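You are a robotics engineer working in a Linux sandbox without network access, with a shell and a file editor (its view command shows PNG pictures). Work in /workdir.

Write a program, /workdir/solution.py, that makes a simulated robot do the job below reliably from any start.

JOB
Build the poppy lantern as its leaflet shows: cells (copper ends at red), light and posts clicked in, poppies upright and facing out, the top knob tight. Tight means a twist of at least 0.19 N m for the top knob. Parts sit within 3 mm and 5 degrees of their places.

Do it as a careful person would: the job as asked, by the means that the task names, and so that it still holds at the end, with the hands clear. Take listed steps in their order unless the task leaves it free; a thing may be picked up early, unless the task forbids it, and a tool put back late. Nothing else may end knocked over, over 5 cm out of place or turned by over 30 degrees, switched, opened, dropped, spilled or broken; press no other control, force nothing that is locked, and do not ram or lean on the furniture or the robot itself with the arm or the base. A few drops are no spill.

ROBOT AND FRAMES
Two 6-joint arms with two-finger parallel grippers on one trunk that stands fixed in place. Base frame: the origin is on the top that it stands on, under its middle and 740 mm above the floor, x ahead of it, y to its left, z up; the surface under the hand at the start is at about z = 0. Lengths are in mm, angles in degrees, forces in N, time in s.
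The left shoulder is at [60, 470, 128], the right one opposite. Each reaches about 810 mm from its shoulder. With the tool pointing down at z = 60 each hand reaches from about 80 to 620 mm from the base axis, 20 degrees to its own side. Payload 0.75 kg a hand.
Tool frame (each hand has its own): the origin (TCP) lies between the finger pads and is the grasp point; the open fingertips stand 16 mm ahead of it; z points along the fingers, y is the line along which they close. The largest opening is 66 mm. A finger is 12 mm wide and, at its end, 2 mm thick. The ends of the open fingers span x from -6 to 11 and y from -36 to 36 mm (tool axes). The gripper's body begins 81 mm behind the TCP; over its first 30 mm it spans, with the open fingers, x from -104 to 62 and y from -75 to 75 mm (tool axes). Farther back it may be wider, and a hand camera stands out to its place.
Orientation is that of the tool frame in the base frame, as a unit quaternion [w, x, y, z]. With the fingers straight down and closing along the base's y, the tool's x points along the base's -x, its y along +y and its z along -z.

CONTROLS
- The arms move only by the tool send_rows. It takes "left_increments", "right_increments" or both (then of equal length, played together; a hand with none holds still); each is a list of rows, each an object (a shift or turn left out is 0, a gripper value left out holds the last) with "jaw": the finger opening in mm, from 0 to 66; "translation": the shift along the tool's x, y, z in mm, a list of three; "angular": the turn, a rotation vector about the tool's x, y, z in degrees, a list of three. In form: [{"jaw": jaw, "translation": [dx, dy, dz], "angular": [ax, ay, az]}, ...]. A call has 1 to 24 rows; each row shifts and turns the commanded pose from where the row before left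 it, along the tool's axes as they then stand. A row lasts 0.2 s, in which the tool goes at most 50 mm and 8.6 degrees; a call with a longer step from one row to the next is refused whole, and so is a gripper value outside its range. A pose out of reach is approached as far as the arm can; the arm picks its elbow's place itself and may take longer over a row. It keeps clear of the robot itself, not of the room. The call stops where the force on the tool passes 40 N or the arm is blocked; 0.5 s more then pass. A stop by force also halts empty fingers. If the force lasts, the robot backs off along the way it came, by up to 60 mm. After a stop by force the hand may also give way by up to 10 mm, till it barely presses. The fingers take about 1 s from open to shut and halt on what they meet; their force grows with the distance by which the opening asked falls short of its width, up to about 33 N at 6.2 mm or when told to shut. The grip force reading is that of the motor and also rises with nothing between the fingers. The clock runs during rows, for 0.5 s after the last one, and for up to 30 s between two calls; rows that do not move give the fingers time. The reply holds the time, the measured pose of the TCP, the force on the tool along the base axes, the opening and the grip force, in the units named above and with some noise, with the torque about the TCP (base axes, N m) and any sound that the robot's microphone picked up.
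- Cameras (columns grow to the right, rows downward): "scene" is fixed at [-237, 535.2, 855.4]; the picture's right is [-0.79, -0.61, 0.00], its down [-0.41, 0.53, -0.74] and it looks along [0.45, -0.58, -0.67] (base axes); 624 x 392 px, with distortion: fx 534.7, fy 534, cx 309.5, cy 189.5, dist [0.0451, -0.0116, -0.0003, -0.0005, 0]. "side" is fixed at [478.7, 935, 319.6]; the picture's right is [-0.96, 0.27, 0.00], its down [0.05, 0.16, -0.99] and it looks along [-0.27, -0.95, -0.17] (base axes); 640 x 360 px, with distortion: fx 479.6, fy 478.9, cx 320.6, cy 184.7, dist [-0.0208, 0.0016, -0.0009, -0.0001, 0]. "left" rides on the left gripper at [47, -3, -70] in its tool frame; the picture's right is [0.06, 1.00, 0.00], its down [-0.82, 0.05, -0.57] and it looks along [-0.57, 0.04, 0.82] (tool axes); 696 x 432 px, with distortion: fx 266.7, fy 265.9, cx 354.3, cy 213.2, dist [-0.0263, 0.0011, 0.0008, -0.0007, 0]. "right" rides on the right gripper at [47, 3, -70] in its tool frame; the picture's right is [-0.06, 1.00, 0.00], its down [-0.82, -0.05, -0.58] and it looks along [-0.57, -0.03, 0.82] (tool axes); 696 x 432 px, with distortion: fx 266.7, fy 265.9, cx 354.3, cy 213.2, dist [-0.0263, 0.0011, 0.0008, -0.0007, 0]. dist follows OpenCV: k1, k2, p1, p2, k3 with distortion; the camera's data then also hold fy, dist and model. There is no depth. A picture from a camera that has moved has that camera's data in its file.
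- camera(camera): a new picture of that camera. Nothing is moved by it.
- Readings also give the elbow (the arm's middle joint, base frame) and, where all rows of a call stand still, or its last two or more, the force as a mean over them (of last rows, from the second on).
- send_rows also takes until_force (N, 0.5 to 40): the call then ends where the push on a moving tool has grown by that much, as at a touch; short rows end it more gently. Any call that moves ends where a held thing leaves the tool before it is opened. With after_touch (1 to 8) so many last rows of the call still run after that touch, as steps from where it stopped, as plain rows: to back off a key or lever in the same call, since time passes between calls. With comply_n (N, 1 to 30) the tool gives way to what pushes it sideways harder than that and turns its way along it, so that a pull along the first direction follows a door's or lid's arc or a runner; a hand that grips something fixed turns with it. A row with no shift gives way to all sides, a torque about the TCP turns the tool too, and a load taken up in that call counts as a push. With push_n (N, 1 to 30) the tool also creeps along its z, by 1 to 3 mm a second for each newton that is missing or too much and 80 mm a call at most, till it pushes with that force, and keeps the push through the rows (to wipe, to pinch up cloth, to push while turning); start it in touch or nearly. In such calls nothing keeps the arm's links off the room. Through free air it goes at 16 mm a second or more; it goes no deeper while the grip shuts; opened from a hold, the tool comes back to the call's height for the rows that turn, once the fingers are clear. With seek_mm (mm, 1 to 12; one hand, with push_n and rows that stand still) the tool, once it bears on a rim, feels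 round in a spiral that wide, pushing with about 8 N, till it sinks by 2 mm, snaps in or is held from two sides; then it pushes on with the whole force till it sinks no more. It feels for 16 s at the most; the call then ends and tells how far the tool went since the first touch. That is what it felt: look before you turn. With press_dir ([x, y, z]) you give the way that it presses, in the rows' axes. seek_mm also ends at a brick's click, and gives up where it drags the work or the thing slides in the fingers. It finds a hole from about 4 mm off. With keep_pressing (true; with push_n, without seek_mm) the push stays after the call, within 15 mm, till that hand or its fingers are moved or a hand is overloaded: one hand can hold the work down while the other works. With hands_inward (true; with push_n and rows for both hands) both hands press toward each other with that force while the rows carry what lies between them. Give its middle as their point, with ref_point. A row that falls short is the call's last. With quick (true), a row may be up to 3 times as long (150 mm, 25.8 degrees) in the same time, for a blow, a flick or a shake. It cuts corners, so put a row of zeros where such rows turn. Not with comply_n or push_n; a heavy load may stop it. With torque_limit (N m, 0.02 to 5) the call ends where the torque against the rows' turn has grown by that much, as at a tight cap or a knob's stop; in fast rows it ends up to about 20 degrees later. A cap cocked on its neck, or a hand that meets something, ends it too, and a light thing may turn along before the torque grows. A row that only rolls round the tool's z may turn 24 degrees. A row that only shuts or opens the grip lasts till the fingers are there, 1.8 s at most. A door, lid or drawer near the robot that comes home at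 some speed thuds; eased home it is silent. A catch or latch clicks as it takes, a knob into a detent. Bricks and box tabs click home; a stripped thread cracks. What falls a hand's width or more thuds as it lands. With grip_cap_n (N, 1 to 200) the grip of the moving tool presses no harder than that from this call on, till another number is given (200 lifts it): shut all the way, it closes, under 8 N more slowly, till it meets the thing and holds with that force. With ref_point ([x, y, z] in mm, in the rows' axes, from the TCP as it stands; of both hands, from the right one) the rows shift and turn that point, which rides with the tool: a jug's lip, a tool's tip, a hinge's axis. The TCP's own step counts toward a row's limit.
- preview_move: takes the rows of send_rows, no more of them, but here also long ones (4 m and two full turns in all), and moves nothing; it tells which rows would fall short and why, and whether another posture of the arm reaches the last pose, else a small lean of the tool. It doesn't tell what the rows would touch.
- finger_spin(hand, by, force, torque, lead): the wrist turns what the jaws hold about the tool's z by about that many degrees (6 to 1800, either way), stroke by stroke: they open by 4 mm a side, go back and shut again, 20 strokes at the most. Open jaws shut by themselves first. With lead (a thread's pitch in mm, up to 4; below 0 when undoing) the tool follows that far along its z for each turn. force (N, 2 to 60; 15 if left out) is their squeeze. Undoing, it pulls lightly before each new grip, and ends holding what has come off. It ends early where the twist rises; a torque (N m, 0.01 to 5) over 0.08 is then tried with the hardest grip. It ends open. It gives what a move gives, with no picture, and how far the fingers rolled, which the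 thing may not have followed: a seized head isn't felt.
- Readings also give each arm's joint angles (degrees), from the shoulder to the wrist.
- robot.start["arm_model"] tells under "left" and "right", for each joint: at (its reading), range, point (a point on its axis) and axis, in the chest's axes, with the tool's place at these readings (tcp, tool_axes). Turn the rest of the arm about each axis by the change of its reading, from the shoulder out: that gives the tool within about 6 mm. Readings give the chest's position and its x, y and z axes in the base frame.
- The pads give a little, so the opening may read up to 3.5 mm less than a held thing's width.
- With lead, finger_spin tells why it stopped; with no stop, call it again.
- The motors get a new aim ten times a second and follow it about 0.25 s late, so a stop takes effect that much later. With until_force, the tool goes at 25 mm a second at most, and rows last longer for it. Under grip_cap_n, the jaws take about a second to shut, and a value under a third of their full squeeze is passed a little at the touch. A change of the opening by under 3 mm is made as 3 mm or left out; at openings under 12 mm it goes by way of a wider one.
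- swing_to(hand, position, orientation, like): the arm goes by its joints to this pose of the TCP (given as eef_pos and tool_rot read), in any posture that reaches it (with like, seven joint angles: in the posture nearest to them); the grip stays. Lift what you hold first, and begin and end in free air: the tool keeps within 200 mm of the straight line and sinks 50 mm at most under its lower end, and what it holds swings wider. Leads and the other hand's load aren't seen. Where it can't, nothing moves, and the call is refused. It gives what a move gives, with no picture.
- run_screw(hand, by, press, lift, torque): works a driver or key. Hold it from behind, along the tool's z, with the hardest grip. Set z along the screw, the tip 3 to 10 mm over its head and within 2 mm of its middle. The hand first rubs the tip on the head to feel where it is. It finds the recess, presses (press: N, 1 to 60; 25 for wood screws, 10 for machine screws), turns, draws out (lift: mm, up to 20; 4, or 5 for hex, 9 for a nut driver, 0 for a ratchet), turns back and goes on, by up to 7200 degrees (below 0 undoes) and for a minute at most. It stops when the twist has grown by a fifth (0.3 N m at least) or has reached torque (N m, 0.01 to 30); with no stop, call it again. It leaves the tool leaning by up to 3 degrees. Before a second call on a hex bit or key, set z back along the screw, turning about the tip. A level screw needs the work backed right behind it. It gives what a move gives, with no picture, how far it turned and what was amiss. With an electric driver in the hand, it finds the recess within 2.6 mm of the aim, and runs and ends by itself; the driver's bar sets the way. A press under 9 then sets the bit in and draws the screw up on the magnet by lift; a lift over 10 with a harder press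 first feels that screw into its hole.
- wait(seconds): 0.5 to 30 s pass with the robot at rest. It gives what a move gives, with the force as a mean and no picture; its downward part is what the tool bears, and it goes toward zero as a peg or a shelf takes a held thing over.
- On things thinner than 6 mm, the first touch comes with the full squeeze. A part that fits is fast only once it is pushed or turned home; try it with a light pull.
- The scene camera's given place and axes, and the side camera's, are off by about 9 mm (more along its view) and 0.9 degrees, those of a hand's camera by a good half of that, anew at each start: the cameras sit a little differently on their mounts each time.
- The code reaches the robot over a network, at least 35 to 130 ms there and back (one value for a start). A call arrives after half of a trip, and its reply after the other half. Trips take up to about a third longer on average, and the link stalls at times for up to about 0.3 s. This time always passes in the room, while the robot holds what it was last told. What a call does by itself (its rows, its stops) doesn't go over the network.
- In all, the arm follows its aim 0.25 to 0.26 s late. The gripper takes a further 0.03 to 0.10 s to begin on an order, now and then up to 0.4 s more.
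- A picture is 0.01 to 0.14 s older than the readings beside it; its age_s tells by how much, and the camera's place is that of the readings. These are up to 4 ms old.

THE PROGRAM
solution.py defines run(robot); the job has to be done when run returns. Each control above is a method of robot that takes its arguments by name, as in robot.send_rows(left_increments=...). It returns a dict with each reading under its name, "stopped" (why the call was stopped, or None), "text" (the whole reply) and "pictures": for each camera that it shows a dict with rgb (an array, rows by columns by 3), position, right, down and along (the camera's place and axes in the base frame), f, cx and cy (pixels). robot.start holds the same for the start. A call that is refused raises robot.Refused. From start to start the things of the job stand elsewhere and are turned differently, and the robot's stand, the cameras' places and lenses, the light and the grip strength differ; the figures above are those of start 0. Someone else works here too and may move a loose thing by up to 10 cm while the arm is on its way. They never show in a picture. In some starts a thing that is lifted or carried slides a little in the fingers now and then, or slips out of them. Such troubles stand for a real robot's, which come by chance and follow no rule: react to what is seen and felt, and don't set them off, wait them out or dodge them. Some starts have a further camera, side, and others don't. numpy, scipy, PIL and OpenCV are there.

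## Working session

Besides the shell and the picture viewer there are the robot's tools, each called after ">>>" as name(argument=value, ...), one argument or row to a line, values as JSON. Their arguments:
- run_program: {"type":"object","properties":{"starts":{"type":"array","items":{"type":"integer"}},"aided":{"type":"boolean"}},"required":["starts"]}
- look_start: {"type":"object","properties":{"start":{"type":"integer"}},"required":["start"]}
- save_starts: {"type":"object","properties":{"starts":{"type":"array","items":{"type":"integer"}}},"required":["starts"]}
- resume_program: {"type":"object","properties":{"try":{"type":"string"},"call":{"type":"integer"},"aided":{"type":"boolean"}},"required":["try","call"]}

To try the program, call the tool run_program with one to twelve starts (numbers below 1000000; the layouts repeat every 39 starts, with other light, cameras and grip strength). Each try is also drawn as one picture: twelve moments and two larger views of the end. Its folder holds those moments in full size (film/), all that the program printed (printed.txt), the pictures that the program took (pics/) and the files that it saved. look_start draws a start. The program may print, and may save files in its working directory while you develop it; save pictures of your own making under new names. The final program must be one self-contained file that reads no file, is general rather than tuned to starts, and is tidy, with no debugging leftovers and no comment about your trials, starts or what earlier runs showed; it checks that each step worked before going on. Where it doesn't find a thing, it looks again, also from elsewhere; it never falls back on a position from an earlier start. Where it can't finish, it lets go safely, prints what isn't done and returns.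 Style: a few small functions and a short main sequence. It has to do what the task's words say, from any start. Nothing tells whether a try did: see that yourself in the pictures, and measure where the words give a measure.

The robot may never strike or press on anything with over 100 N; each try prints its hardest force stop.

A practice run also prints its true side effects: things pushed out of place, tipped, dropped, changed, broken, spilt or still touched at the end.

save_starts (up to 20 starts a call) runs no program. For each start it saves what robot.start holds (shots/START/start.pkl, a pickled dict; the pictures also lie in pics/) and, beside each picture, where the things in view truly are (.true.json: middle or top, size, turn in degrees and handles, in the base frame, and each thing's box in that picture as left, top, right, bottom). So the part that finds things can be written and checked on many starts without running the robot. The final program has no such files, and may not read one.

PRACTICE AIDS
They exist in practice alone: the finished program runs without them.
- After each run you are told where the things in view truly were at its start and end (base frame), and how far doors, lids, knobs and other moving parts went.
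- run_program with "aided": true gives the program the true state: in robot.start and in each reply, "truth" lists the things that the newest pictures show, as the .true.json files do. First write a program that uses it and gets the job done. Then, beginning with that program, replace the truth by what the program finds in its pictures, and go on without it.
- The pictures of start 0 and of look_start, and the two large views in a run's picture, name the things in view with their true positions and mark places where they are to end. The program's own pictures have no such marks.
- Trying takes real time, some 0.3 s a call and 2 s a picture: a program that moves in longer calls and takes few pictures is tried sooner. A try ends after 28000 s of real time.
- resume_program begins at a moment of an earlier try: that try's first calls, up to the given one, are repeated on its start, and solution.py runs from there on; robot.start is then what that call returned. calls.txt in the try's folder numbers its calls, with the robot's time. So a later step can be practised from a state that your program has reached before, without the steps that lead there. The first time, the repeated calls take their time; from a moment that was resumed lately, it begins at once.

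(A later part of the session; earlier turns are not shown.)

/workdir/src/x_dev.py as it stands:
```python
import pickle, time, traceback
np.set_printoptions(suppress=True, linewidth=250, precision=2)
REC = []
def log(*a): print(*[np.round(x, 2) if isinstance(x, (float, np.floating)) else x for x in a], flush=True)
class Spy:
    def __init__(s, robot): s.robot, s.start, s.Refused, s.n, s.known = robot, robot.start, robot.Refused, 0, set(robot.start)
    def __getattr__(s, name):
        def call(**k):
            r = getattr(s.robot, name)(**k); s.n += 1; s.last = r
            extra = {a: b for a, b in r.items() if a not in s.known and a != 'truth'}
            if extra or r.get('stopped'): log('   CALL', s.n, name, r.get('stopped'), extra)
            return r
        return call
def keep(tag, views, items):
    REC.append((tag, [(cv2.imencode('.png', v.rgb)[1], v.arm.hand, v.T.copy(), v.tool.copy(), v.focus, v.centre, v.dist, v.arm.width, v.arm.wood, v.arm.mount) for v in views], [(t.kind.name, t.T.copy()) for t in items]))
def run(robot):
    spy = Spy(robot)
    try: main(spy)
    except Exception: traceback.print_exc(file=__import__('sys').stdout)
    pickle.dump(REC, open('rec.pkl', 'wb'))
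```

```bash
cd /workdir && sed -i "s/if a not in s.known and a != 'truth'}/if a not in s.known and a not in ('truth', 'taken') and 'allow a turn' not in a and 'mean force' not in a}/" src/x_dev.py && cat > pr.sh <<'E'
#!/bin/bash
sed -e "s/\"\(right\|left\) joints allow a turn about the tool's z of\": \[[^]]*\]//; s/'\(left\|right\)_mean force': \[[^]]*\],\? \?//g" /workdir/runs/$1/printed.txt | grep -v "None {}" | grep -v "{'taken': ''}"
E
chmod +x pr.sh; ./pr.sh 016_start0 | head -120; ls runs/016_start0
```

```text
poppy 0.63 0.0 [19.02 66.98]
poppy 0.44 0.0 [ 9.51 62.57]
poppy 0.0 0.0 [  3.   104.03]
poppy 0.0 0.0 [  3.   100.97]
wall [ 200. -675.  450.] 0.0 [0. 0. 1.]
beyond [475. 500. 140.] 0.0 [0. 0. 1.]
base [ 231.53 -103.83   19.8 ] -97.12 [-0.01  0.    1.  ]
stand [ 192.05 -319.18    8.62] -1.14 [-0.01 -0.    1.  ]
rack [183.67  87.3    6.51] 145.08 [-0.   -0.01  1.  ]
roof [ 397.53 -107.37   18.98] 89.01 [-0.02  0.    1.  ]
top frame [ 372.3  -340.3    24.52] 13.66 [-0.01  0.    1.  ]
leaflet [551.54 -94.21 130.86] -0.28 [ 0.44 -0.    0.9 ]
knob [378.26  94.6   15.18] 7.67 [-0. -0.  1.]
cell [  91.61 -111.52    3.38] 84.31 [0.   0.02 1.  ]
cell [ 129.55 -312.65   11.2 ] 144.24 [-0.02  0.01  1.  ]
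light stick [ 409.07 -216.03    8.8 ] -141.97 [-0.77 -0.64 -0.05]
post [ 235.5  -378.66   64.17] -1.14 [-0.01 -0.    1.  ]
post [ 236.28 -339.66   64.24] -1.14 [-0.01 -0.    1.  ]
post [ 237.06 -300.67   64.31] -1.14 [-0.01 -0.    1.  ]
post [ 237.84 -261.68   64.38] -1.14 [-0.01 -0.    1.  ]
pane [232.32  53.44  51.38] 145.17 [ 0.04 -0.04  1.  ]
pane [202.44  74.24  51.57] 145.22 [ 0.04 -0.04  1.  ]
pane [168.79  97.44  51.21] 145.12 [-0.04  0.02  1.  ]
pane [138.09 119.03  51.76] 145.08 [-0.01 -0.    1.  ]
calls 67
no grasp cell
no grasp cell
pick post 0.69 162.91 [ 0.16 -0.5   0.09 -0.25  0.28 -0.28]
   settle [ 0.74 -0.45  0.66] [-0.17 -0.27  0.13 -0.01 -0.22 -0.  ]
   settle [-0.94  0.2   0.11] [ 0.03  0.12 -0.14  0.2   0.32 -0.02]
   settle [-0.6  -0.49 -0.9 ] [-0.01 -0.03  0.21  0.05 -0.09 -0.17]
  again 0.67 342.42 [-0.24 -0.09 -0.18 -0.08  0.06  0.1 ]
  down [ 0.12 -0.16 -0.25] [ 0.14 -0.12  0.64] F [ 0.6 -0.5  5.3] w 28.0 0.0
  shut [ 0.04  0.09 -0.08] [-0.36  0.19 -0.35] F [-1.2 -2.6  1.2] w 15.0 33.2
  grip [ 0.18 -0.37 -0.35  0.09  0.04 -0.08]
  up [-0.91  0.92 -0.1 ] [-2.28 -1.7  27.04] F [ 1.4  1.7 -6.3] w 15.0 32.5
  in hand 0.67 199.38 [-0.51  1.05  0.69  0.41 -0.36 -0.79]
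  base 0.65 [-0.33 -0.21  0.   -0.06  0.07  0.01]
  anchor left 0.69 467.2 [-0.16  0.56  0.38 -0.23  0.41  0.12]
  anchor right 0.58 273.22 [ 0.02 -0.63 -0.53 -0.18  0.01 -0.07]
  load 1 0.65 177.99 [ 0.3   1.18  0.05  0.73 -0.13 -0.77] [0.22 0.28 0.38 0.2  0.13 0.51]
  load 1 0.68 265.41 [-0.02  0.67  0.33 -0.87  0.24 -0.09] [0.21 0.97 0.7  1.31 0.21 0.51]
  load 2 0.66 443.29 [ 0.09  1.01  0.3   0.73 -0.05 -0.24] [0.14 0.27 0.26 0.21 0.09 0.34]
   settle [-0.6  -0.15 -0.29] [ 0.   -0.02  0.08  0.08 -0.01  0.16]
   settle [ 0.24 -0.17  0.72] [ 0.18 -0.01 -0.13 -0.3   0.18 -0.11]
  z 12 [ 0.1   0.14 -0.39] [ 0.34 -0.05 12.49] F [ 0.9 -0.1  8.2] w 15.0 32.5
  z 10 [ 0.1   0.14 -0.39] [0.34 0.05 9.78] F [1.3 0.7 5.9] w 15.0 33.3
  z 8 [ 0.18  0.05 -0.39] [ 0.33 -0.25  8.18] F [1.6 0.2 5.2] w 15.0 33.0
  z 6 [-0.06  0.15 -0.39] [0.44 0.14 6.19] F [-0.5  0.6  5.3] w 15.0 32.9
  z 4 [ 0.1   0.14 -0.39] [ 0.03 -0.25  3.88] F [2.4 0.9 5.5] w 15.0 32.5
  z 2 [ 0.1   0.14 -0.39] [ 0.33 -0.05  2.58] F [1.8 1.1 4.3] w 15.0 33.2
  z 0 [ 0.26  0.13 -0.39] [ 0.33 -0.15  1.57] F [ 2.3  2.7 10.4] w 15.0 32.8
  z -2 [ 0.25 -0.03 -0.38] [0.64 0.24 1.47] F [ 1.6  1.2 13.6] w 15.0 32.9
  z -4 [ 0.41 -0.05 -0.46] [0.74 0.34 1.86] F [ 0.3 -1.5 14.5] w 15.0 32.6
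   CALL 98 send_rows None {, 'heard': 'snap'}
  z -6 [ 0.56 -0.22 -0.46] [0.85 0.84 0.65] F [ 1.2  0.2 16.8] w 15.0 33.3
  z -8 [ 0.56 -0.22 -0.46] [0.85 0.84 0.65] F [ 0.4 -1.1 20. ] w 15.0 33.5
  z -10 [ 0.63 -0.31 -0.46] [0.95 0.84 0.64] F [-0.6 -1.6 24.3] w 15.0 33.1
  eased [ 0.48 -0.14 -0.46] [0.54 0.55 0.55] F [-2.9 -6.1  2.5] w 15.2 32.9
  open [ 0.1   0.14 -0.46] [-0.55  0.66 -1.43] F [-1.9 -2.   1.9] w 29.0 0.1
  placed 0.65 473.25 [ 0.53  0.16 -0.78  0.21  0.13 -0.92]
pick post 0.68 162.05 [-0.64  0.14  0.09 -0.16  0.37  0.74]
   settle [-0.09 -0.62  0.41] [-0.25 -0.31  0.18  0.2  -0.13 -0.35]
  again 0.66 342.18 [-0.25 -0.05  0.09 -0.01 -0.02 -0.06]
  down [-0.15  0.07  0.02] [-0.12  1.04 -0.17] F [0.1 0.2 4.8] w 28.0 0.1
  shut [-0.23  0.15  0.02] [-0.22  0.84 -1.17] F [-1.4 -1.7  4.7] w 15.2 33.4
  grip [ 0.85 -0.23 -1.16  0.15 -0.23  0.02]
  up [-0.94  1.05  0.01] [-2.54 -0.55 26.72] F [ 0.3  1.8 -7.7] w 15.2 32.8
  in hand 0.64 194.15 [-0.54  0.83  1.12  0.43  0.64  0.03]
  base 0.68 [ 0.58  0.   -0.03 -0.03  0.03  0.09]
  anchor left 0.65 335.55 [-0.    0.68  0.26 -0.16  0.19  0.09]
  anchor right 0.72 215.01 [-0.07 -0.64 -0.37 -0.04  0.03 -0.08]
  load 1 0.66 187.21 [ 0.24  1.58  0.41  1.13 -0.13 -0.12] [0.22 0.29 0.36 0.21 0.13 0.51]
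  load 1 0.75 247.41 [-0.23  0.19  0.57 -0.81  0.88 -0.15] [0.39 0.86 0.75 1.16 0.51 0.58]
  load 2 0.69 438.55 [ 0.21  1.28  0.86  1.18 -0.09 -0.17] [0.15 0.27 0.27 0.21 0.11 0.36]
   settle [-0.4  -0.02 -0.27] [-0.04  0.11 -0.13  0.13  0.15 -0.01]
   settle [0.94 0.09 0.8 ] [ 0.06 -0.14  0.07 -0.25 -0.13  0.07]
   settle [-1.22 -0.26 -0.57] [-0.03 -0.04  0.18  0.24 -0.04 -0.11]
   settle [-0.05 -0.45 -0.97] [ 0.09 -0.05  0.26 -0.17 -0.21  0.08]
  z 12 [-0.08  0.16 -0.04] [-0.31 -0.28 11.78] F [0.5 1.8 5.2] w 15.0 32.9
  z 10 [-0.08  0.16 -0.11] [-0.2  -0.18 10.48] F [ 0.4 -0.9  3.6] w 15.0 33.4
  z 8 [-0.08  0.16 -0.11] [-0.3  -0.18  8.28] F [1.5 1.7 4.8] w 15.0 32.7
  z 6 [-0.08  0.16 -0.03] [-0.3   0.22  6.28] F [0.1 0.1 5.8] w 15.0 33.5
  z 4 [-0.08  0.16 -0.11] [-0.1   0.12  4.38] F [-0.2  0.2  5. ] w 15.0 33.0
  z 2 [-0.08  0.16 -0.11] [0.1  0.02 2.58] F [ 0.7 -1.   5.8] w 15.0 32.5
  z 0 [-0.08  0.16 -0.11] [-0.01 -0.18  1.58] F [ 3.   4.5 10.5] w 15.0 32.6
  z -2 [ 0.16  0.06 -0.11] [0.3  0.31 1.46] F [ 4.9  7.  12.7] w 15.0 33.4
  z -4 [ 0.47 -0.13 -0.11] [0.3  0.72 1.45] F [ 3.9  6.2 14.4] w 15.0 33.6
  z -6 [ 0.63 -0.14 -0.11] [0.61 1.21 1.44] F [ 1.5  3.4 15.4] w 15.0 32.8
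   CALL 141 send_rows None {, 'heard': 'snap'}
  z -8 [ 0.62 -0.3  -0.11] [0.61 0.91 0.44] F [ 2.1  2.5 17.4] w 15.0 32.9
  z -10 [ 0.78 -0.31 -0.11] [0.5  0.72 0.43] F [ 2.2  1.8 17.9] w 15.0 32.5
  eased [ 0.47 -0.13 -0.11] [-0.   -0.08  0.55] F [-4.6 -9.7  1.6] w 15.0 33.4
  open [-0.08  0.16 -0.11] [-0.91 -0.67 -1.42] F [-3.4 -7.1  0.3] w 29.0 0.0
  placed 0.7 472.18 [ 0.22 -0.34 -0.15 -0.17  0.28  0.31]
pick post 0.69 163.75 [ 0.16  0.25  0.12 -0.24  0.6   0.46]
   settle [-0.51 -0.71  0.1 ] [-0.04 -0.43  0.31 -0.04 -0.22  0.06]
   settle [ 0.86 -0.3  -0.17] [-0.03  0.16 -0.09 -0.18 -0.02 -0.12]
   settle [ 0.56  0.15 -0.28] [-0.07  0.06  0.01  0.01 -0.15 -0.1 ]
  again 0.67 343.28 [ 0.02  0.12  0.02  0.09 -0.04 -0.11]
  down [-0.15  0.11  0.09] [-0.59 -0.2   0.31] F [-0.2  0.   4.6] w 28.0 0.0
  shut [-0.04 -0.12  0.09] [-0.18  0.19  0.3 ] F [0.7 0.2 8.9] w 15.0 33.3
  grip [-0.19 -0.19  0.3  -0.04  0.12  0.09]
  up [-0.71  0.81  0.08] [-2.31 -1.6  27.69] F [ 1.9  1.  -6.8] w 15.0 33.2
  in hand 0.66 201.62 [-0.1   0.7   0.16  0.08 -1.   -0.14]
  base 0.68 [-0.12  0.62 -0.18 -0.03  0.02 -0.02]
  anchor left 0.66 333.6 [ 0.08  0.53 -0.45 -0.27  0.13 -0.03]
  anchor right 0.72 193.4 [-0.06 -0.49 -0.07  0.09  0.01  0.03]
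  load 1 0.67 190.71 [-0.08  0.09 -0.02  0.08  0.03  0.07] [0.28 0.2  0.38 0.11 0.2  0.43]
  load 1 0.77 308.97 [-0.83  1.02  0.26  0.7   0.6   0.33] [0.51 0.53 0.34 0.87 0.79 0.58]
  load 2 0.72 505.33 [-0.15  0.23  0.46  0.07 -0.07  0.28] [0.2  0.17 0.21 0.11 0.14 0.34]
   settle [0.67 0.69 1.97] [-0.06 -0.16 -0.15  0.01  0.07  0.03]
   settle [-0.53 -0.76 -1.27] [ 0.06  0.22 -0.08 -0.04  0.19  0.01]
   settle [ 0.19  0.17 -1.2 ] [ 0.07  0.07  0.12 -0.13 -0.22  0.03]
  z 12 [ 0.02  0.12 -0.06] [-0.17  0.   13.3 ] F [0.8 1.1 4.1] w 15.0 33.2
  z 10 [ 0.11  0.2  -0.06] [-0.18  0.   11.7 ] F [-0.1  0.5  5.3] w 15.0 33.0
  z 8 [ 0.11  0.2  -0.06] [-0.57  0.11 11.1 ] F [-1.9 -2.4  7.7] w 15.0 33.3
  z 6 [ 0.18  0.11 -0.06] [-0.47  0.51 11.09] F [ 0.3  2.1 12.3] w 15.0 32.9
  z 4 [ 0.65 -0.09 -0.06] [-0.35  1.6  11.07] F [ 2.2  5.5 14.5] w 15.0 33.4
  z 2 [ 0.81 -0.1  -0.06] [ 0.15  2.4  10.96] F [ 1.3  3.1 16.9] w 15.0 33.0
calls.txt
film
film.png
pics
printed.txt
rec.pkl
solution.py
```

```bash
cd /workdir && ls src && wc -l src/* && cat build.sh pr.sh
```

```text
a_math.py
b_arm.py
c_space.py
d_shapes.py
e_vision.py
f_find.py
g_calibrate.py
h_bench.py
x1.py
x2.py
x_dev.py
y3.py
   73 src/a_math.py
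  155 src/b_arm.py
  108 src/c_space.py
  140 src/d_shapes.py
  144 src/e_vision.py
  137 src/f_find.py
   54 src/g_calibrate.py
  131 src/h_bench.py
   58 src/x1.py
   48 src/x2.py
   20 src/x_dev.py
   65 src/y3.py
 1133 total
#!/bin/bash
# build.sh y3  => dev build with that main
cd /workdir; cat src/[a-w]_*.py src/x_dev.py src/$1.py > solution.py; python -c "import solution"
#!/bin/bash
sed -e "s/\"\(right\|left\) joints allow a turn about the tool's z of\": \[[^]]*\]//; s/'\(left\|right\)_mean force': \[[^]]*\],\? \?//g" /workdir/runs/$1/printed.txt | grep -v "None {}" | grep -v "{'taken': ''}"
```

```bash
cd /workdir && cat src/a_math.py src/b_arm.py src/c_space.py
```

```text
"""Builds the poppy lantern: cells, light stick, posts, panes, top frame, roof and knob.

Lengths are in mm, angles in degrees, poses are 4x4 matrices in the base frame.
"""
import functools
import itertools

import cv2
import numpy as np
from scipy import ndimage
from scipy.optimize import least_squares
from scipy.spatial import ConvexHull
from scipy.spatial.distance import cdist
from scipy.spatial.transform import Rotation

norm = np.linalg.norm


class Trouble(Exception):
    """A step did not work."""


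# ---------------------------------------------------------------- poses

def shift(x=0., y=0., z=0.):
    T = np.eye(4)
    T[:3, 3] = x, y, z
    return T


def turn(axis, angle):
    i, j = {'x': (1, 2), 'y': (2, 0), 'z': (0, 1)}[axis]
    c, s = np.cos(np.radians(angle)), np.sin(np.radians(angle))
    T = np.eye(4)
    T[i, i], T[i, j], T[j, i], T[j, j] = c, -s, s, c
    return T


def pose(R, p):
    T = np.eye(4)
    T[:3, :3], T[:3, 3] = R, p
    return T


def inv(T):
    return pose(T[:3, :3].T, -T[:3, :3].T @ T[:3, 3])


def apply(T, points):
    return np.asarray(points, float) @ T[:3, :3].T + T[:3, 3]


def twist(v):
    """The pose of a shift and a rotation vector."""
    return pose(cv2.Rodrigues(np.radians(v[3:]))[0], v[:3])


def untwist(T):
    return np.r_[T[:3, 3], Rotation.from_matrix(T[:3, :3]).as_rotvec(degrees=True)]


def wrap(angle, period=360):
    return (angle + period / 2) % period - period / 2


def heading(v):
    return np.degrees(np.arctan2(v[1], v[0]))


DOWN = turn('y', 180)
UP = np.array([0., 0., 1.])


# ---------------------------------------------------------------- arms

SHOULDER = {'left': np.array([60., 470., 128.]), 'right': np.array([60., -470., 128.])}
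MOUNT = {'left': twist([47.4, -3.2, -69.7, -28.06, -26.4, 83.64]),
         'right': twist([47.3, 2.8, -69.2, -26.84, -28.53, 90.22])}
LOWEST = np.array([-165, -98, 8, -165, 15, -168])
HIGHEST = np.array([165, 66, 172, 165, 122, 168])
UPPER_ARM, FOREARM, HAND = np.hypot(59.55, 300), 300, 200
KINK = heading([300, 59.55])


def links(hand, q):
    """The frames of the upper arm, the forearm and the tool."""
    upper = shift(*SHOULDER[hand]) @ turn('z', q[0]) @ turn('y', q[1])
    fore = upper @ shift(59.55, 0, 300) @ turn('y', q[2]) @ turn('z', q[3])
    return upper, fore, fore @ shift(z=FOREARM) @ turn('y', q[4]) @ shift(z=HAND) @ turn('z', q[5])


def forward(hand, q):
    return links(hand, q)[2]


def inverse(hand, T):
    """The joint angles for a tool pose, elbow up and wrist bent down; None out of reach."""
    w = T[:3, 3] - HAND * T[:3, 2] - SHOULDER[hand]
    c = (w @ w - UPPER_ARM ** 2 - FOREARM ** 2) / (2 * UPPER_ARM * FOREARM)
    if abs(c) > 1:
        return None
    s = np.sqrt(1 - c * c)
    waist, elbow = heading(w), heading([c, s]) + KINK
    shoulder = heading([w[2], norm(w[:2])]) - heading([UPPER_ARM + FOREARM * c, FOREARM * s]) - KINK
    M = (turn('y', -shoulder - elbow) @ turn('z', -waist) @ T)[:3, :3]
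    wrist = heading(M[:2, 2]), heading([M[2, 2], norm(M[:2, 2])]), heading([-M[2, 0], M[2, 1]])
    return np.array([waist, shoulder, elbow, *wrist])


def in_range(q):
    return (LOWEST < q).all() and (q < HIGHEST).all()


def sag(q):
    """How far the soft joints hang below their aim."""
    reach = 300 * np.sin(np.radians(q[1] + q[2])) + UPPER_ARM * np.sin(np.radians(q[1] + KINK))
    return np.array([0, .0022 * reach, .5, 0, 0, 0])


PLAY = np.array([.3, 1.3, .8, .6, .7, .5])     # a free joint rests at most this far from its aim
LAG = np.array([.15, .8, .25, .15, -.05, .2])  # how far it trails at the end of a run-up
RUN_UP = np.array([.8, 2.6, 0, 1.4, 0, 1.4])


class Arm:
    """One arm with its camera. Joint angles q are true ones: readings plus calibrated offsets."""

    def __init__(self, robot, hand):
        self.robot, self.hand = robot, hand
        self.offsets, self.mount = np.zeros(6), MOUNT[hand]
        self.load = None
        self.note(robot.start)
        self.aim = self.reading - sag(self.reading)

    def note(self, reply):
        w, x, y, z = reply[self.hand + '_tool_rot']
        R = Rotation.from_quat([x, y, z, w]).as_matrix()
        self.reading = inverse(self.hand, pose(R, reply[self.hand + '_eef_pos']))
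        self.width, self.reply = reply[self.hand + '_width'], reply

    @property
    def q(self):
        return self.reading + self.offsets

    @property
    def T(self):
        return forward(self.hand, self.q)

    def solve(self, T):
        """Joint angles for T, or None if they are out of range."""
        q = inverse(self.hand, T)
        return q if q is not None and in_range(q) else None

    def send(self, path, jaw=None, **options):
        """Aims at these joint angles, one row each; tells whether all rows were run."""
        for first in range(0, len(path), 24):
            rows = []
            for q in path[first:first + 24]:
                T = forward(self.hand, self.aim)
                step = untwist(inv(T) @ forward(self.hand, q - self.offsets - sag(q)))
                step = np.r_[step[:3].round(1), step[3:].round(2)]
                rows.append({'translation': step[:3].tolist(), 'angular': step[3:].tolist()})
                self.aim = inverse(self.hand, T @ twist(step))
            if jaw is not None:
                rows[0]['jaw'] = float(np.clip(jaw, 0, 66))
            self.note(self.robot.send_rows(**{self.hand + '_increments': rows}, **options))
            if self.reply['stopped']:
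                self.aim = self.reading - sag(self.reading)
                return False
        return True

    @property
    def goal(self):
        """The joint angles that the present aim stands for."""
        return self.aim + self.offsets + sag(self.reading)

    def glide(self, way, speed=30, **options):
        """Follows joint waypoints with a soft start and stop, at about speed mm a row."""
        way = np.array([self.goal, *way])
        dense = np.vstack([np.linspace(a, b, 6)[:-1] for a, b in zip(way, way[1:])] + [way[-1]])
        tools = [forward(self.hand, q) for q in dense]
        steps = [untwist(inv(a) @ b) for a, b in zip(tools, tools[1:])]
        cost = np.cumsum([0] + [max(norm(s[:3]), 5 * norm(s[3:]), 1e-6) for s in steps]) / speed
        rows = int(cost[-1]) + 3
        pace = np.minimum(1, np.minimum(np.arange(1, rows + 1), np.arange(rows, 0, -1)) / 3)
        at = np.cumsum(pace) / pace.sum() * cost[-1]
        path = np.stack([np.interp(at, cost, joint) for joint in dense.T], 1)
        return self.send(path, **options)

    def slide(self, T, speed=12, **options):
        """Moves the tool along a straight line."""
        start = forward(self.hand, self.goal)
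        way = [inverse(self.hand, start @ twist(f * untwist(inv(start) @ T))) for f in np.linspace(0, 1, 7)[1:]]
        if any(q is None for q in way):
            raise Trouble('a straight move is out of reach')
        return self.glide(way, speed, **options)

    def settle(self, T, tip, tolerance):
        """Comes down to T, again and again in the same way, till the point tip is that near its place."""
        q, above = inverse(self.hand, T), inverse(self.hand, shift(z=10) @ T)
        if q is None or above is None:
            raise Trouble('a place is out of reach')
        back, lead = above - q - RUN_UP, LAG.copy()
        self.glide([q + lead + back], 15)
        for attempt in range(6):
            self.send([q + lead + f * back for f in (1, 1, .8, .6, .42, .27, .15, .06, 0)])
            miss = apply(T, tip) - apply(self.T, tip)
            log('   settle', miss, q - self.q)  #dev
            if norm(miss * (1, 1, .3)) < tolerance * (1 + .2 * attempt):
                break
            lead += (q - self.q) / (1 + .4 * attempt)
        return lead

    def jaw(self, width, **options):
        self.send([self.goal] * 4, jaw=width, **options)

    def resync(self):
        """Sets the aim afresh, after the robot has shifted it by itself."""
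        rest = self.reading - sag(self.reading)
        self.aim = np.clip(self.aim, rest - PLAY, rest + PLAY)
        T = forward(self.hand, self.aim)
        x, y, z, w = Rotation.from_matrix(T[:3, :3]).as_quat().tolist()
        self.note(self.robot.swing_to(hand=self.hand, position=T[:3, 3].tolist(), orientation=[w, x, y, z]))

    def look(self):
        return View(self, self.robot.camera(camera=self.hand)['pictures'][self.hand])


# ---------------------------------------------------------------- free space

def finger_balls():
    balls = []
    for z, count in (14, 5), (10, 5), (5, 4), (-2, 3), (-10, 3), (-20, 3), (-32, 3), (-46, 4), (-62, 3):
        back = min(15 - z, 56)
        r = 1.1 + .165 * back
        xs = np.linspace(-2 - .42 * back + r, 9.3 + .28 * back - r, count)
        balls += [(x, .095 * back + r, z, r) for x in xs]
    return np.array(balls)


FINGER_BALLS = finger_balls()
BODY_BALLS = np.array([(x, y, -90, 19) for x in (-9, 9) for y in np.linspace(-64, 64, 8)]
                      + [(52, 0, -82, 16), (35, 0, -88, 10), (0, 0, -122, 35), (-28, 0, -112, 24),
                         (0, 0, -160, 42), (0, 0, -200, 42)]
                      + [(x, y, z, 22) for x, z in ((-90, -114), (-68, -124), (-50, -130)) for y in (-9, 9)])
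FOREARM_BALLS = np.array([(0, 0, z, r) for z, r in ((0, 40), (50, 28), (90, 26), (130, 26), (170, 28),
                                                    (205, 32), (240, 34))])
UPPER_BALLS = np.array([(0, 0, z, 28) for z in range(60, 301, 48)])
PLINTH_BALLS = np.array([(0, 0, -80, 80), (0, 0, -10, 70)]
                        + [(80 * np.cos(a), 80 * np.sin(a), -128, 26) for a in np.arange(16) * np.pi / 8])
POLE_BALLS = np.array([(5, 0, 20, 55), (0, 0, 65, 42)] + [(-.2 * z + 15, 0, z, 34) for z in range(100, 560, 40)])


def placed(T, balls):
    return np.c_[apply(T, balls[:, :3]), balls[:, 3]]


def hand_balls(width):
    finger = FINGER_BALLS + [0, width / 2, 0, 0]
    return np.vstack([finger, finger * [1, -1, 1, 1], BODY_BALLS])


def ball_gap(a, b):
    return (cdist(a[:, :3], b[:, :3]) - a[:, 3:] - b[:, 3]).min()


class Space:
    """What one arm has to keep clear of: the table, the things on it and the robot itself."""

    def __init__(self, arm, things, other=None):
        self.arm = arm
        boxes = [(inv(t.T @ shift(*middle)), half) for t in things for middle, half in t.kind.boxes]
        self.turns = np.array([T[:3, :3] for T, _ in boxes]).reshape(-1, 3).T
        self.shifts = np.array([T[:3, 3] for T, _ in boxes]).ravel()
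        self.halves = np.array([half for _, half in boxes]).ravel()
        self.balls = np.vstack([POLE_BALLS] + [PLINTH_BALLS + [*p, 0] for p in SHOULDER.values()])
        if other:
            upper, fore, tool = links(other.hand, other.q)
            self.balls = np.vstack([self.balls, placed(upper, UPPER_BALLS), placed(fore, FOREARM_BALLS),
                                    placed(tool, self.body(other.width, other.load))])

    @staticmethod
    def body(width, load=None):
        """The hand and what it holds, in the tool frame."""
        return np.vstack([hand_balls(width)] + ([placed(load.grip, load.kind.balls)] if load else []))

    def gap(self, q, body):
        """The least distance from the arm with this hand to anything."""
        upper, fore, tool = links(self.arm.hand, q)
        hand, fore, upper = placed(tool, body), placed(fore, FOREARM_BALLS), placed(upper, UPPER_BALLS)
        balls = np.vstack([hand, fore, upper[3:]])
        beyond = np.maximum(np.abs(balls[:, :3] @ self.turns + self.shifts) - self.halves, 0) ** 2
        boxes = np.sqrt(beyond.reshape(len(balls), -1, 3).sum(2).min(1, initial=1e6)) - balls[:, 3]
        own = ball_gap(hand, np.vstack([fore[:-1], upper])) + 14
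        return min(boxes.min(), (balls[:, 2] - balls[:, 3]).min(), ball_gap(balls, self.balls), own)

    def room(self, T, body):
        q = self.arm.solve(T)
        return -1 if q is None else self.gap(q, body)

    def passes(self, a, b, body, margin):
        """Whether the joint move from a to b keeps the margin; near its ends their own gaps will do."""
        steps = int(np.abs(b - a) @ [9, 9, 8, 5, 5, 2] / 15) + 2
        first, last = self.gap(a, body), self.gap(b, body)
        for k in np.argsort(np.arange(steps) * .618 % 1):
            q = a + (b - a) * (k + .5) / steps
            need = min(margin, first - 1 + k, last - 1 + steps - 1 - k)
            if self.gap(q, body) < need:
                return False
        return True

    def raised(self, q, by):
        """q with the tool lifted, and drawn in as far as the reach demands."""
        T = forward(self.arm.hand, q)
        inward = (SHOULDER[self.arm.hand] - T[:3, 3]) * [1, 1, 0]
        lifted = (self.arm.solve(shift(*(f * inward + by * UP)) @ T) for f in (0, .05, .1, .2, .3))
        return next((p for p in lifted if p is not None), q)

    def route(self, goal, body, margin=20):
        """Joint waypoints from where the arm stands to the goal, or None."""
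        start, rng = self.arm.q, np.random.default_rng(0)
        lifts = [(0, 0), (60, 60), (120, 40), (40, 120), (120, 120), (200, 200)]
        for attempt in range(150):
            up, down = lifts[attempt % len(lifts)]
            way = [self.raised(start, up), self.raised(goal, down), goal] if up else [goal]
            if attempt >= len(lifts):
                via = (start + goal) / 2 + rng.normal([0, -15, -5, 0, 0, 0], [20, 15, 20, 25, 20, 40])
                if not in_range(via):
                    continue
                way.insert(len(way) // 2, via)
            if (all(self.gap(q, body) > margin for q in way[:-1])
                    and all(self.passes(a, b, body, margin) for a, b in zip([start] + way, way))):
                return way
        return None
```

```bash
cd /workdir && cat src/d_shapes.py src/e_vision.py
```

```text
# ---------------------------------------------------------------- shapes

QUARTERS = [turn('z', angle) for angle in (0, 90, 180, 270)]


def block(x, y, z):
    return np.array(list(itertools.product(x, y, z)), float)


def ring(radius, z, sides=24):
    a = np.arange(sides) * 2 * np.pi / sides
    return np.c_[radius * np.cos(a), radius * np.sin(a), np.full(sides, z)]


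def lathe(*profile, sides=24):
    return np.vstack([ring(radius, z, sides) for radius, z in profile])


def square(half, z):
    return apply(turn('z', 45), ring(half * 2 ** .5, z, 4))


def slab(half, bottom, top):
    return block((-half, half), (-half, half), (bottom, top))


def fourfold(points, x=0, y=0):
    return [apply(Q @ shift(x, y), points) for Q in QUARTERS]


def hull_edges(points):
    """The planes of a convex solid, and its edges with the normals of their two faces."""
    hull = ConvexHull(points)
    normals, edges = hull.equations[:, :3], []
    for i, (corners, neighbours) in enumerate(zip(hull.simplices, hull.neighbors)):
        edges += [(*points[np.delete(corners, k)], normals[i], normals[j])
                  for k, j in enumerate(neighbours) if j > i and normals[i] @ normals[j] < .9999]
    return np.unique(hull.equations.round(5), axis=0), edges


class Kind:
    """The shape of a thing: convex solids, and lines on them (each a polyline and its face's normal)."""

    def __init__(self, name, solids, lines=(), step=2.):
        self.name, self.solids = name, solids
        self.planes, edges = zip(*map(hull_edges, solids))
        edges += ([(a, b, n, n) for line, n in lines for a, b in zip(line, line[1:])],)
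        rows = []
        for k, group in enumerate(edges):
            for a, b, n1, n2 in group:
                count = max(1, int(norm(b - a) / step))
                rows += [np.r_[a + (b - a) * (i + .5) / count, (b - a) / count, n1, n2, k] for i in range(count)]
        rows = np.array(rows)
        drawn = rows[:, 12] == len(solids)
        for k, planes in enumerate(self.planes):
            buried = (rows[:, :3] @ planes[:, :3].T + planes[:, 3]).max(1) < .05
            keep = drawn | ~buried | (rows[:, 12] == k)
            rows, drawn = rows[keep], drawn[keep]
        self.points, self.pieces, self.left, self.right = np.split(rows[:, :12], 4, 1)
        self.drawn, self.sharp = drawn, (self.left * self.right).sum(1) < .75
        self.boxes = [((s.max(0) + s.min(0)) / 2, np.ptp(s, axis=0) / 2) for s in solids]
        corners = np.vstack(solids)
        self.middle, self.half = (corners.max(0) + corners.min(0)) / 2, np.ptp(corners, axis=0) / 2
        radius = min(self.half.min(), 8)
        fill = block(*(np.linspace(radius - h, h - radius, int(np.ceil(h / 12 + .3))) for h in self.half))
        self.balls = np.c_[fill + self.middle, np.full(len(fill), radius)]

    def hides(self, eye, points, grow=-.15):
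        """Which points this shape covers for the eye."""
        hidden = np.zeros(len(points), bool)
        for planes in self.planes:
            a = planes[:, :3] @ eye + planes[:, 3] - grow
            b = points @ planes[:, :3].T + planes[:, 3] - grow
            t = a / np.where(a == b, 1e-9, a - b)
            enters = np.where(a > 0, np.where(b < 0, t, 2), 0).max(1)
            leaves = np.where((a <= 0) & (b > 0), t, 1).min(1)
            hidden |= enters < leaves
        return hidden

    def outline(self, eye):
        """The indices of the edge points that the eye sees."""
        toward = eye - self.points
        left, right = (toward * self.left).sum(1) > 0, (toward * self.right).sum(1) > 0
        facing = (toward * self.left).sum(1) > .4 * norm(toward, axis=1)
        i = np.flatnonzero((left != right) | (left & self.sharp) | (facing & self.drawn))
        return i[~self.hides(eye, self.points[i])]


def openings(loops):
    return [(np.vstack([loop, loop[:1]]), UP) for loop in loops]


ALONG_X = turn('y', 90)
POST_SOCKETS = (-58.5, -19.5, 19.5, 58.5)
RACK_SLOTS = (-57, -19, 19, 57)

BASE = Kind('base', [slab(62, 0, 26)] + [block((x - 1.6, x + 1.6), (y - 7.7, y + 7.7), (25, 40))
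                                          for x in (-27.7, 27.7) for y in (-26, 26)],
            openings(fourfold(square(5.25, 26), 46, 46) + [square(6.6, 26)]))
CELL = Kind('cell', [apply(ALONG_X, lathe((7, -24.5), (7, 24.3)))],
            [(apply(ALONG_X, ring(7.01, 8.4)[[k - 1, k]]), apply(ALONG_X, ring(1, 0, 48)[2 * k - 1]))
             for k in range(24)])
CHIP = np.array([(9.7, -1.8, -2.5), (9.7, 1.8, -2.5), (9.7, 1.8, 2.5), (9.7, -1.8, 2.5), (9.7, -1.8, -2.5)])
STICK = Kind('light stick', [lathe((9, 8), (9, 58.7), (7.8, 59.8)), lathe((10.5, 0), (10.5, 12)), slab(6, -11.8, 1)],
             [(apply(turn('z', a) @ shift(z=z + .3), CHIP), turn('z', a)[:3, 0])
              for a in range(0, 360, 45) for z in (20, 30, 40, 50)])
POST = Kind('post', fourfold(np.vstack([block((2.2, 8), (2.2, 8), (0, 90)), block((4, 8), (4, 8), (95.3,))]))
            + [slab(4, 0, 94.5), slab(4.9, -12, 1), lathe((3.55, 92), (3.55, 101.8), (2, 103.3), sides=16)])
PANE = Kind('pane', [block((-1.5, 1.5), (-41, 41), (0, 92))])
FRAME = Kind('top frame', [slab(56.1, 0, 6.8), lathe((10.3, 6), (10.3, 24)), lathe((2.8, 23), (2.8, 48), sides=12)],
             openings(fourfold(ring(4.3, 6.8, 12), 46, 46) + fourfold(square(16.7, 6.8), 21.5, 21.5)))
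ROOF = Kind('roof', [np.vstack([slab(61, 0, 5), [(0, 0, 26)]]), lathe((14, 10), (14, 37))],
            openings([ring(3.8, 37, 12)]))
KNOB = Kind('knob', [lathe((10, 0), (13, 11), (13, 18), (9.5, 26), (3, 30), sides=8)])
STAND = Kind('stand', [block((-110, 19.5), (-74.7, 74.7), (0, 4.5))]
             + [slab(8.3, 4, 19) + (0, y, 0) for y in POST_SOCKETS])
RACK = Kind('rack', [block((-70, 70), (-50.3, 50.3), (0, 4.5))]
            + [block((x - 4.5, x + 4.5), (-45, 45), (4, 15)) for x in RACK_SLOTS])
LEAFLET = Kind('leaflet', [block((0, 3), (-211, 211), (0, 294))], step=6)
WALL = Kind('wall', [block((-500, 900), (-80, 0), (0, 900))], step=999)


@functools.cache
def hand_kind(width):
    finger = np.vstack([block((-1.5, 8.8), (0, 1.7), (15,)), block((-21, 19), (4.9, 24.4), (-37,)),
                        block((-25, 27), (6, 30), (-45, -62))]) + (0, width / 2, 0)
    return Kind('hand', [finger, finger * (1, -1, 1), block((-104, 30), (-75, 75), (-200, -78))], step=50)


class Thing:
    """A thing of some kind at the pose T; while it is held, grip is its pose in the tool frame."""

    def __init__(self, kind, T):
        self.kind, self.T, self.grip = kind, T, None

    @property
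    def middle(self):
        return apply(self.T, self.kind.middle)


# ---------------------------------------------------------------- pictures

LINEAR = (np.arange(256, dtype=np.float32) / 255) ** 2.2
COLOURS = 'red', 'blue', 'copper', 'yellow', 'wood', 'dark', 'pale'


def ramp(x, zero, one):
    return np.clip((x - zero) / (one - zero), 0, 1)


def sample(image, uv, way=cv2.INTER_LINEAR):
    uv = uv.astype(np.float32)
    return cv2.remap(image, uv[..., 0], uv[..., 1], way, borderMode=cv2.BORDER_REPLICATE)


class View:
    """A picture from a hand's camera."""

    def __init__(self, arm, picture):
        self.arm, self.rgb = arm, np.asarray(picture['rgb'])
        self.focus = np.array([picture['f'], picture['fy']])
        self.centre, self.dist = np.array([picture['cx'], picture['cy']]), picture['dist']
        axes = Rotation.from_matrix(np.array([picture['right'], picture['down'], picture['along']]).T)
        self.reading = inverse(arm.hand, pose(axes.as_matrix(), picture['position']) @ inv(MOUNT[arm.hand]))
        self.fingers = hand_kind(round(arm.width))
        self.place()

    def place(self):
        self.tool = forward(self.arm.hand, self.reading + self.arm.offsets)
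        self.T = self.tool @ self.arm.mount

    def light(self):
        return LINEAR[self.rgb]

    def tones(self):
        return np.log(cv2.GaussianBlur(self.rgb.astype(np.float32), (0, 0), .7) + 4)

    def colours(self):
        """How much each pixel has of each of COLOURS, judged against the table's; last, where no finger is."""
        r, g, b = np.moveaxis(self.tones - self.arm.wood, 2, 0)
        r, b = r - g, b - g
        grey = ramp(r, -.04, -.1) * ramp(r, -.4, -.3) * ramp(b, .04, .12)
        free = np.ones(g.shape, np.float32)
        for finger in self.fingers.solids[:2]:
            corners = self.pixels(apply(inv(self.arm.mount), finger))[0]
            cv2.fillConvexPoly(free, cv2.convexHull(corners.round().astype(np.int32)), 0)
        colours = dict(red=ramp(r, .25, .5) * ramp(b, -.1, .05), blue=ramp(r, -.3, -.45),
                       copper=ramp(r, .06, .2) * ramp(b, -.05, -.2),
                       yellow=ramp(b + 1.5 * r, -.06, -.2) * ramp(r, .02, -.04) * ramp(g, -.2, .1),
                       wood=ramp(np.hypot(r, b), .14, .07) * ramp(g, -1.1, -.8),
                       dark=grey * ramp(g, -.1, -.35), pale=grey * ramp(g, -.3, 0))
        return np.dstack([colours[name] for name in COLOURS] + [free]) * cv2.erode(free, np.ones((7, 7)))[..., None]

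    def colours_at(self, points):
        """The colours at a grid of points; all zero where they are not in the picture."""
        uv, inside = self.pixels(apply(inv(self.T), points))
        return sample(self.colours, uv) * inside[..., None]

    def pixels(self, points):
        """The pixels of points in the camera's frame, and which of them lie in the picture."""
        x, y = (points[..., k] / np.maximum(points[..., 2], 1) for k in (0, 1))
        k1, k2, p1, p2, _ = self.dist
        r = np.minimum(x * x + y * y, 4)
        gain = 1 + r * (k1 + r * k2)
        uv = np.stack([x * gain + 2 * p1 * x * y + p2 * (r + 2 * x * x),
                       y * gain + 2 * p2 * x * y + p1 * (r + 2 * y * y)], -1) * self.focus + self.centre
        inside = (points[..., 2] > 10) & (uv > 3).all(-1) & (uv < np.array(self.rgb.shape[1::-1]) - 4).all(-1)
        return uv, inside

    def clear(self, points, things):
        """Which points neither the fingers nor these things hide."""
        free = np.ones(len(points), bool)
        for kind, T in [(self.fingers, self.tool)] + [(t.kind, t.T) for t in things]:
            eye, local = apply(inv(T), self.T[:3, 3]), apply(inv(T), points)
            free &= ~kind.hides(eye, local, .8 if kind is self.fingers else -.3)
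        return free

    def outline(self, kind, T, things):
        """Where a thing's edges should show: pixels, normals, weights, and their shift per twist of the thing."""
        seen = inv(self.T) @ T
        i = kind.outline(inv(seen)[:3, 3])
        i = i[self.pixels(apply(seen, kind.points[i]))[1]]
        i = i[self.clear(apply(T, kind.points[i]), things)]
        points = apply(seen, kind.points[i])
        uv = self.pixels(points)[0]
        along = self.pixels(apply(seen, kind.points[i] + .1 * kind.pieces[i]))[0] - uv
        length = norm(along, axis=1) + 1e-9
        normal = along[:, ::-1] * (1, -1) / length[:, None]
        across = np.c_[normal, -(normal * points[:, :2]).sum(1) / points[:, 2]] * self.focus[0] / points[:, 2:]
        across = across @ seen[:3, :3]
        return uv, normal, np.minimum(1, length / .3), np.c_[across, np.radians(np.cross(kind.points[i], across))]

    def edges(self, uv, normal, reach):
        """At which offsets along each normal the picture has edges, and how clear they are, from 0 to 1."""
        t = np.arange(-reach - 1, reach + 1.01, .5)
        line, along = uv[:, None] + t[:, None] * normal[:, None], normal[:, None, ::-1] * (1, -1)
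        profile = sum(sample(self.light, line + k * along, cv2.INTER_CUBIC) for k in (-1, 0, 1)) / 3
        slope = norm(profile[:, 3:] - profile[:, :-3], axis=2)
        level = norm(profile[:, 4:-1] + profile[:, 1:-4], axis=2) / 2
        before, here, after = slope[:, :-2], slope[:, 1:-1], slope[:, 2:]
        peak = (here > before) & (here >= after)
        offset = t[2:-3] + .25 + .25 * peak * (before - after) / np.where(peak, before - 2 * here + after, -1)
        strength = (here / (.06 * (level + .002) ** .6)) ** 3
        return offset, peak * strength / (1 + strength)


class Fit:
    """The pose at which a shape's edges best match those in some pictures.

    spread is how far the guess may be off, in its own frame; slack is how far each camera's pose may be.
    """

    def __init__(self, kind, guess, spread, views, things=(), reaches=(8, 4, 2.5), slack=.5):
        spread = np.r_[spread, np.tile(slack * np.array([1, 1, 1, .5, .5, .5]), len(views))]
        x = np.zeros(len(spread))
        self.T, self.score, self.seen, self.sure = guess, 0, 0, np.diag(spread[:6] ** -2.)
        for reach in reaches:
            parts = []
            for k, view in enumerate(views):
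                own = slice(6 + 6 * k, 12 + 6 * k)
                uv, normal, weight, moves = view.outline(kind, guess @ twist(x[:6]) @ twist(x[own]), things)
                if len(uv) > 5:
                    J = np.zeros((len(uv), len(x)))
                    J[:, :6] = J[:, own] = moves
                    parts.append((J, weight, *view.edges(uv, normal, reach)))
            if not parts:
                return
            J, weight, offset, strength = map(np.concatenate, zip(*parts))
            step = np.zeros(len(x))
            for blur in np.geomspace(reach / 2, max(.5, reach / 8), 8):
                near = strength * np.exp(-.5 * ((offset - (J @ step)[:, None]) / blur) ** 2)
                found = near.sum(1) + 1e-9
                pull = weight * found / (found + .25)
                weighted = J.T * pull / (2 * blur) ** 2
                H = weighted @ J + np.diag(spread ** -2.)
                step = np.linalg.solve(H, weighted @ ((near * offset).sum(1) / found) - x / spread ** 2)
            x += step
        self.T, self.score, self.seen = guess @ twist(x[:6]), pull.sum() / weight.sum(), weight.sum()
        self.sure = np.linalg.inv(np.linalg.inv(H)[:6, :6])
```

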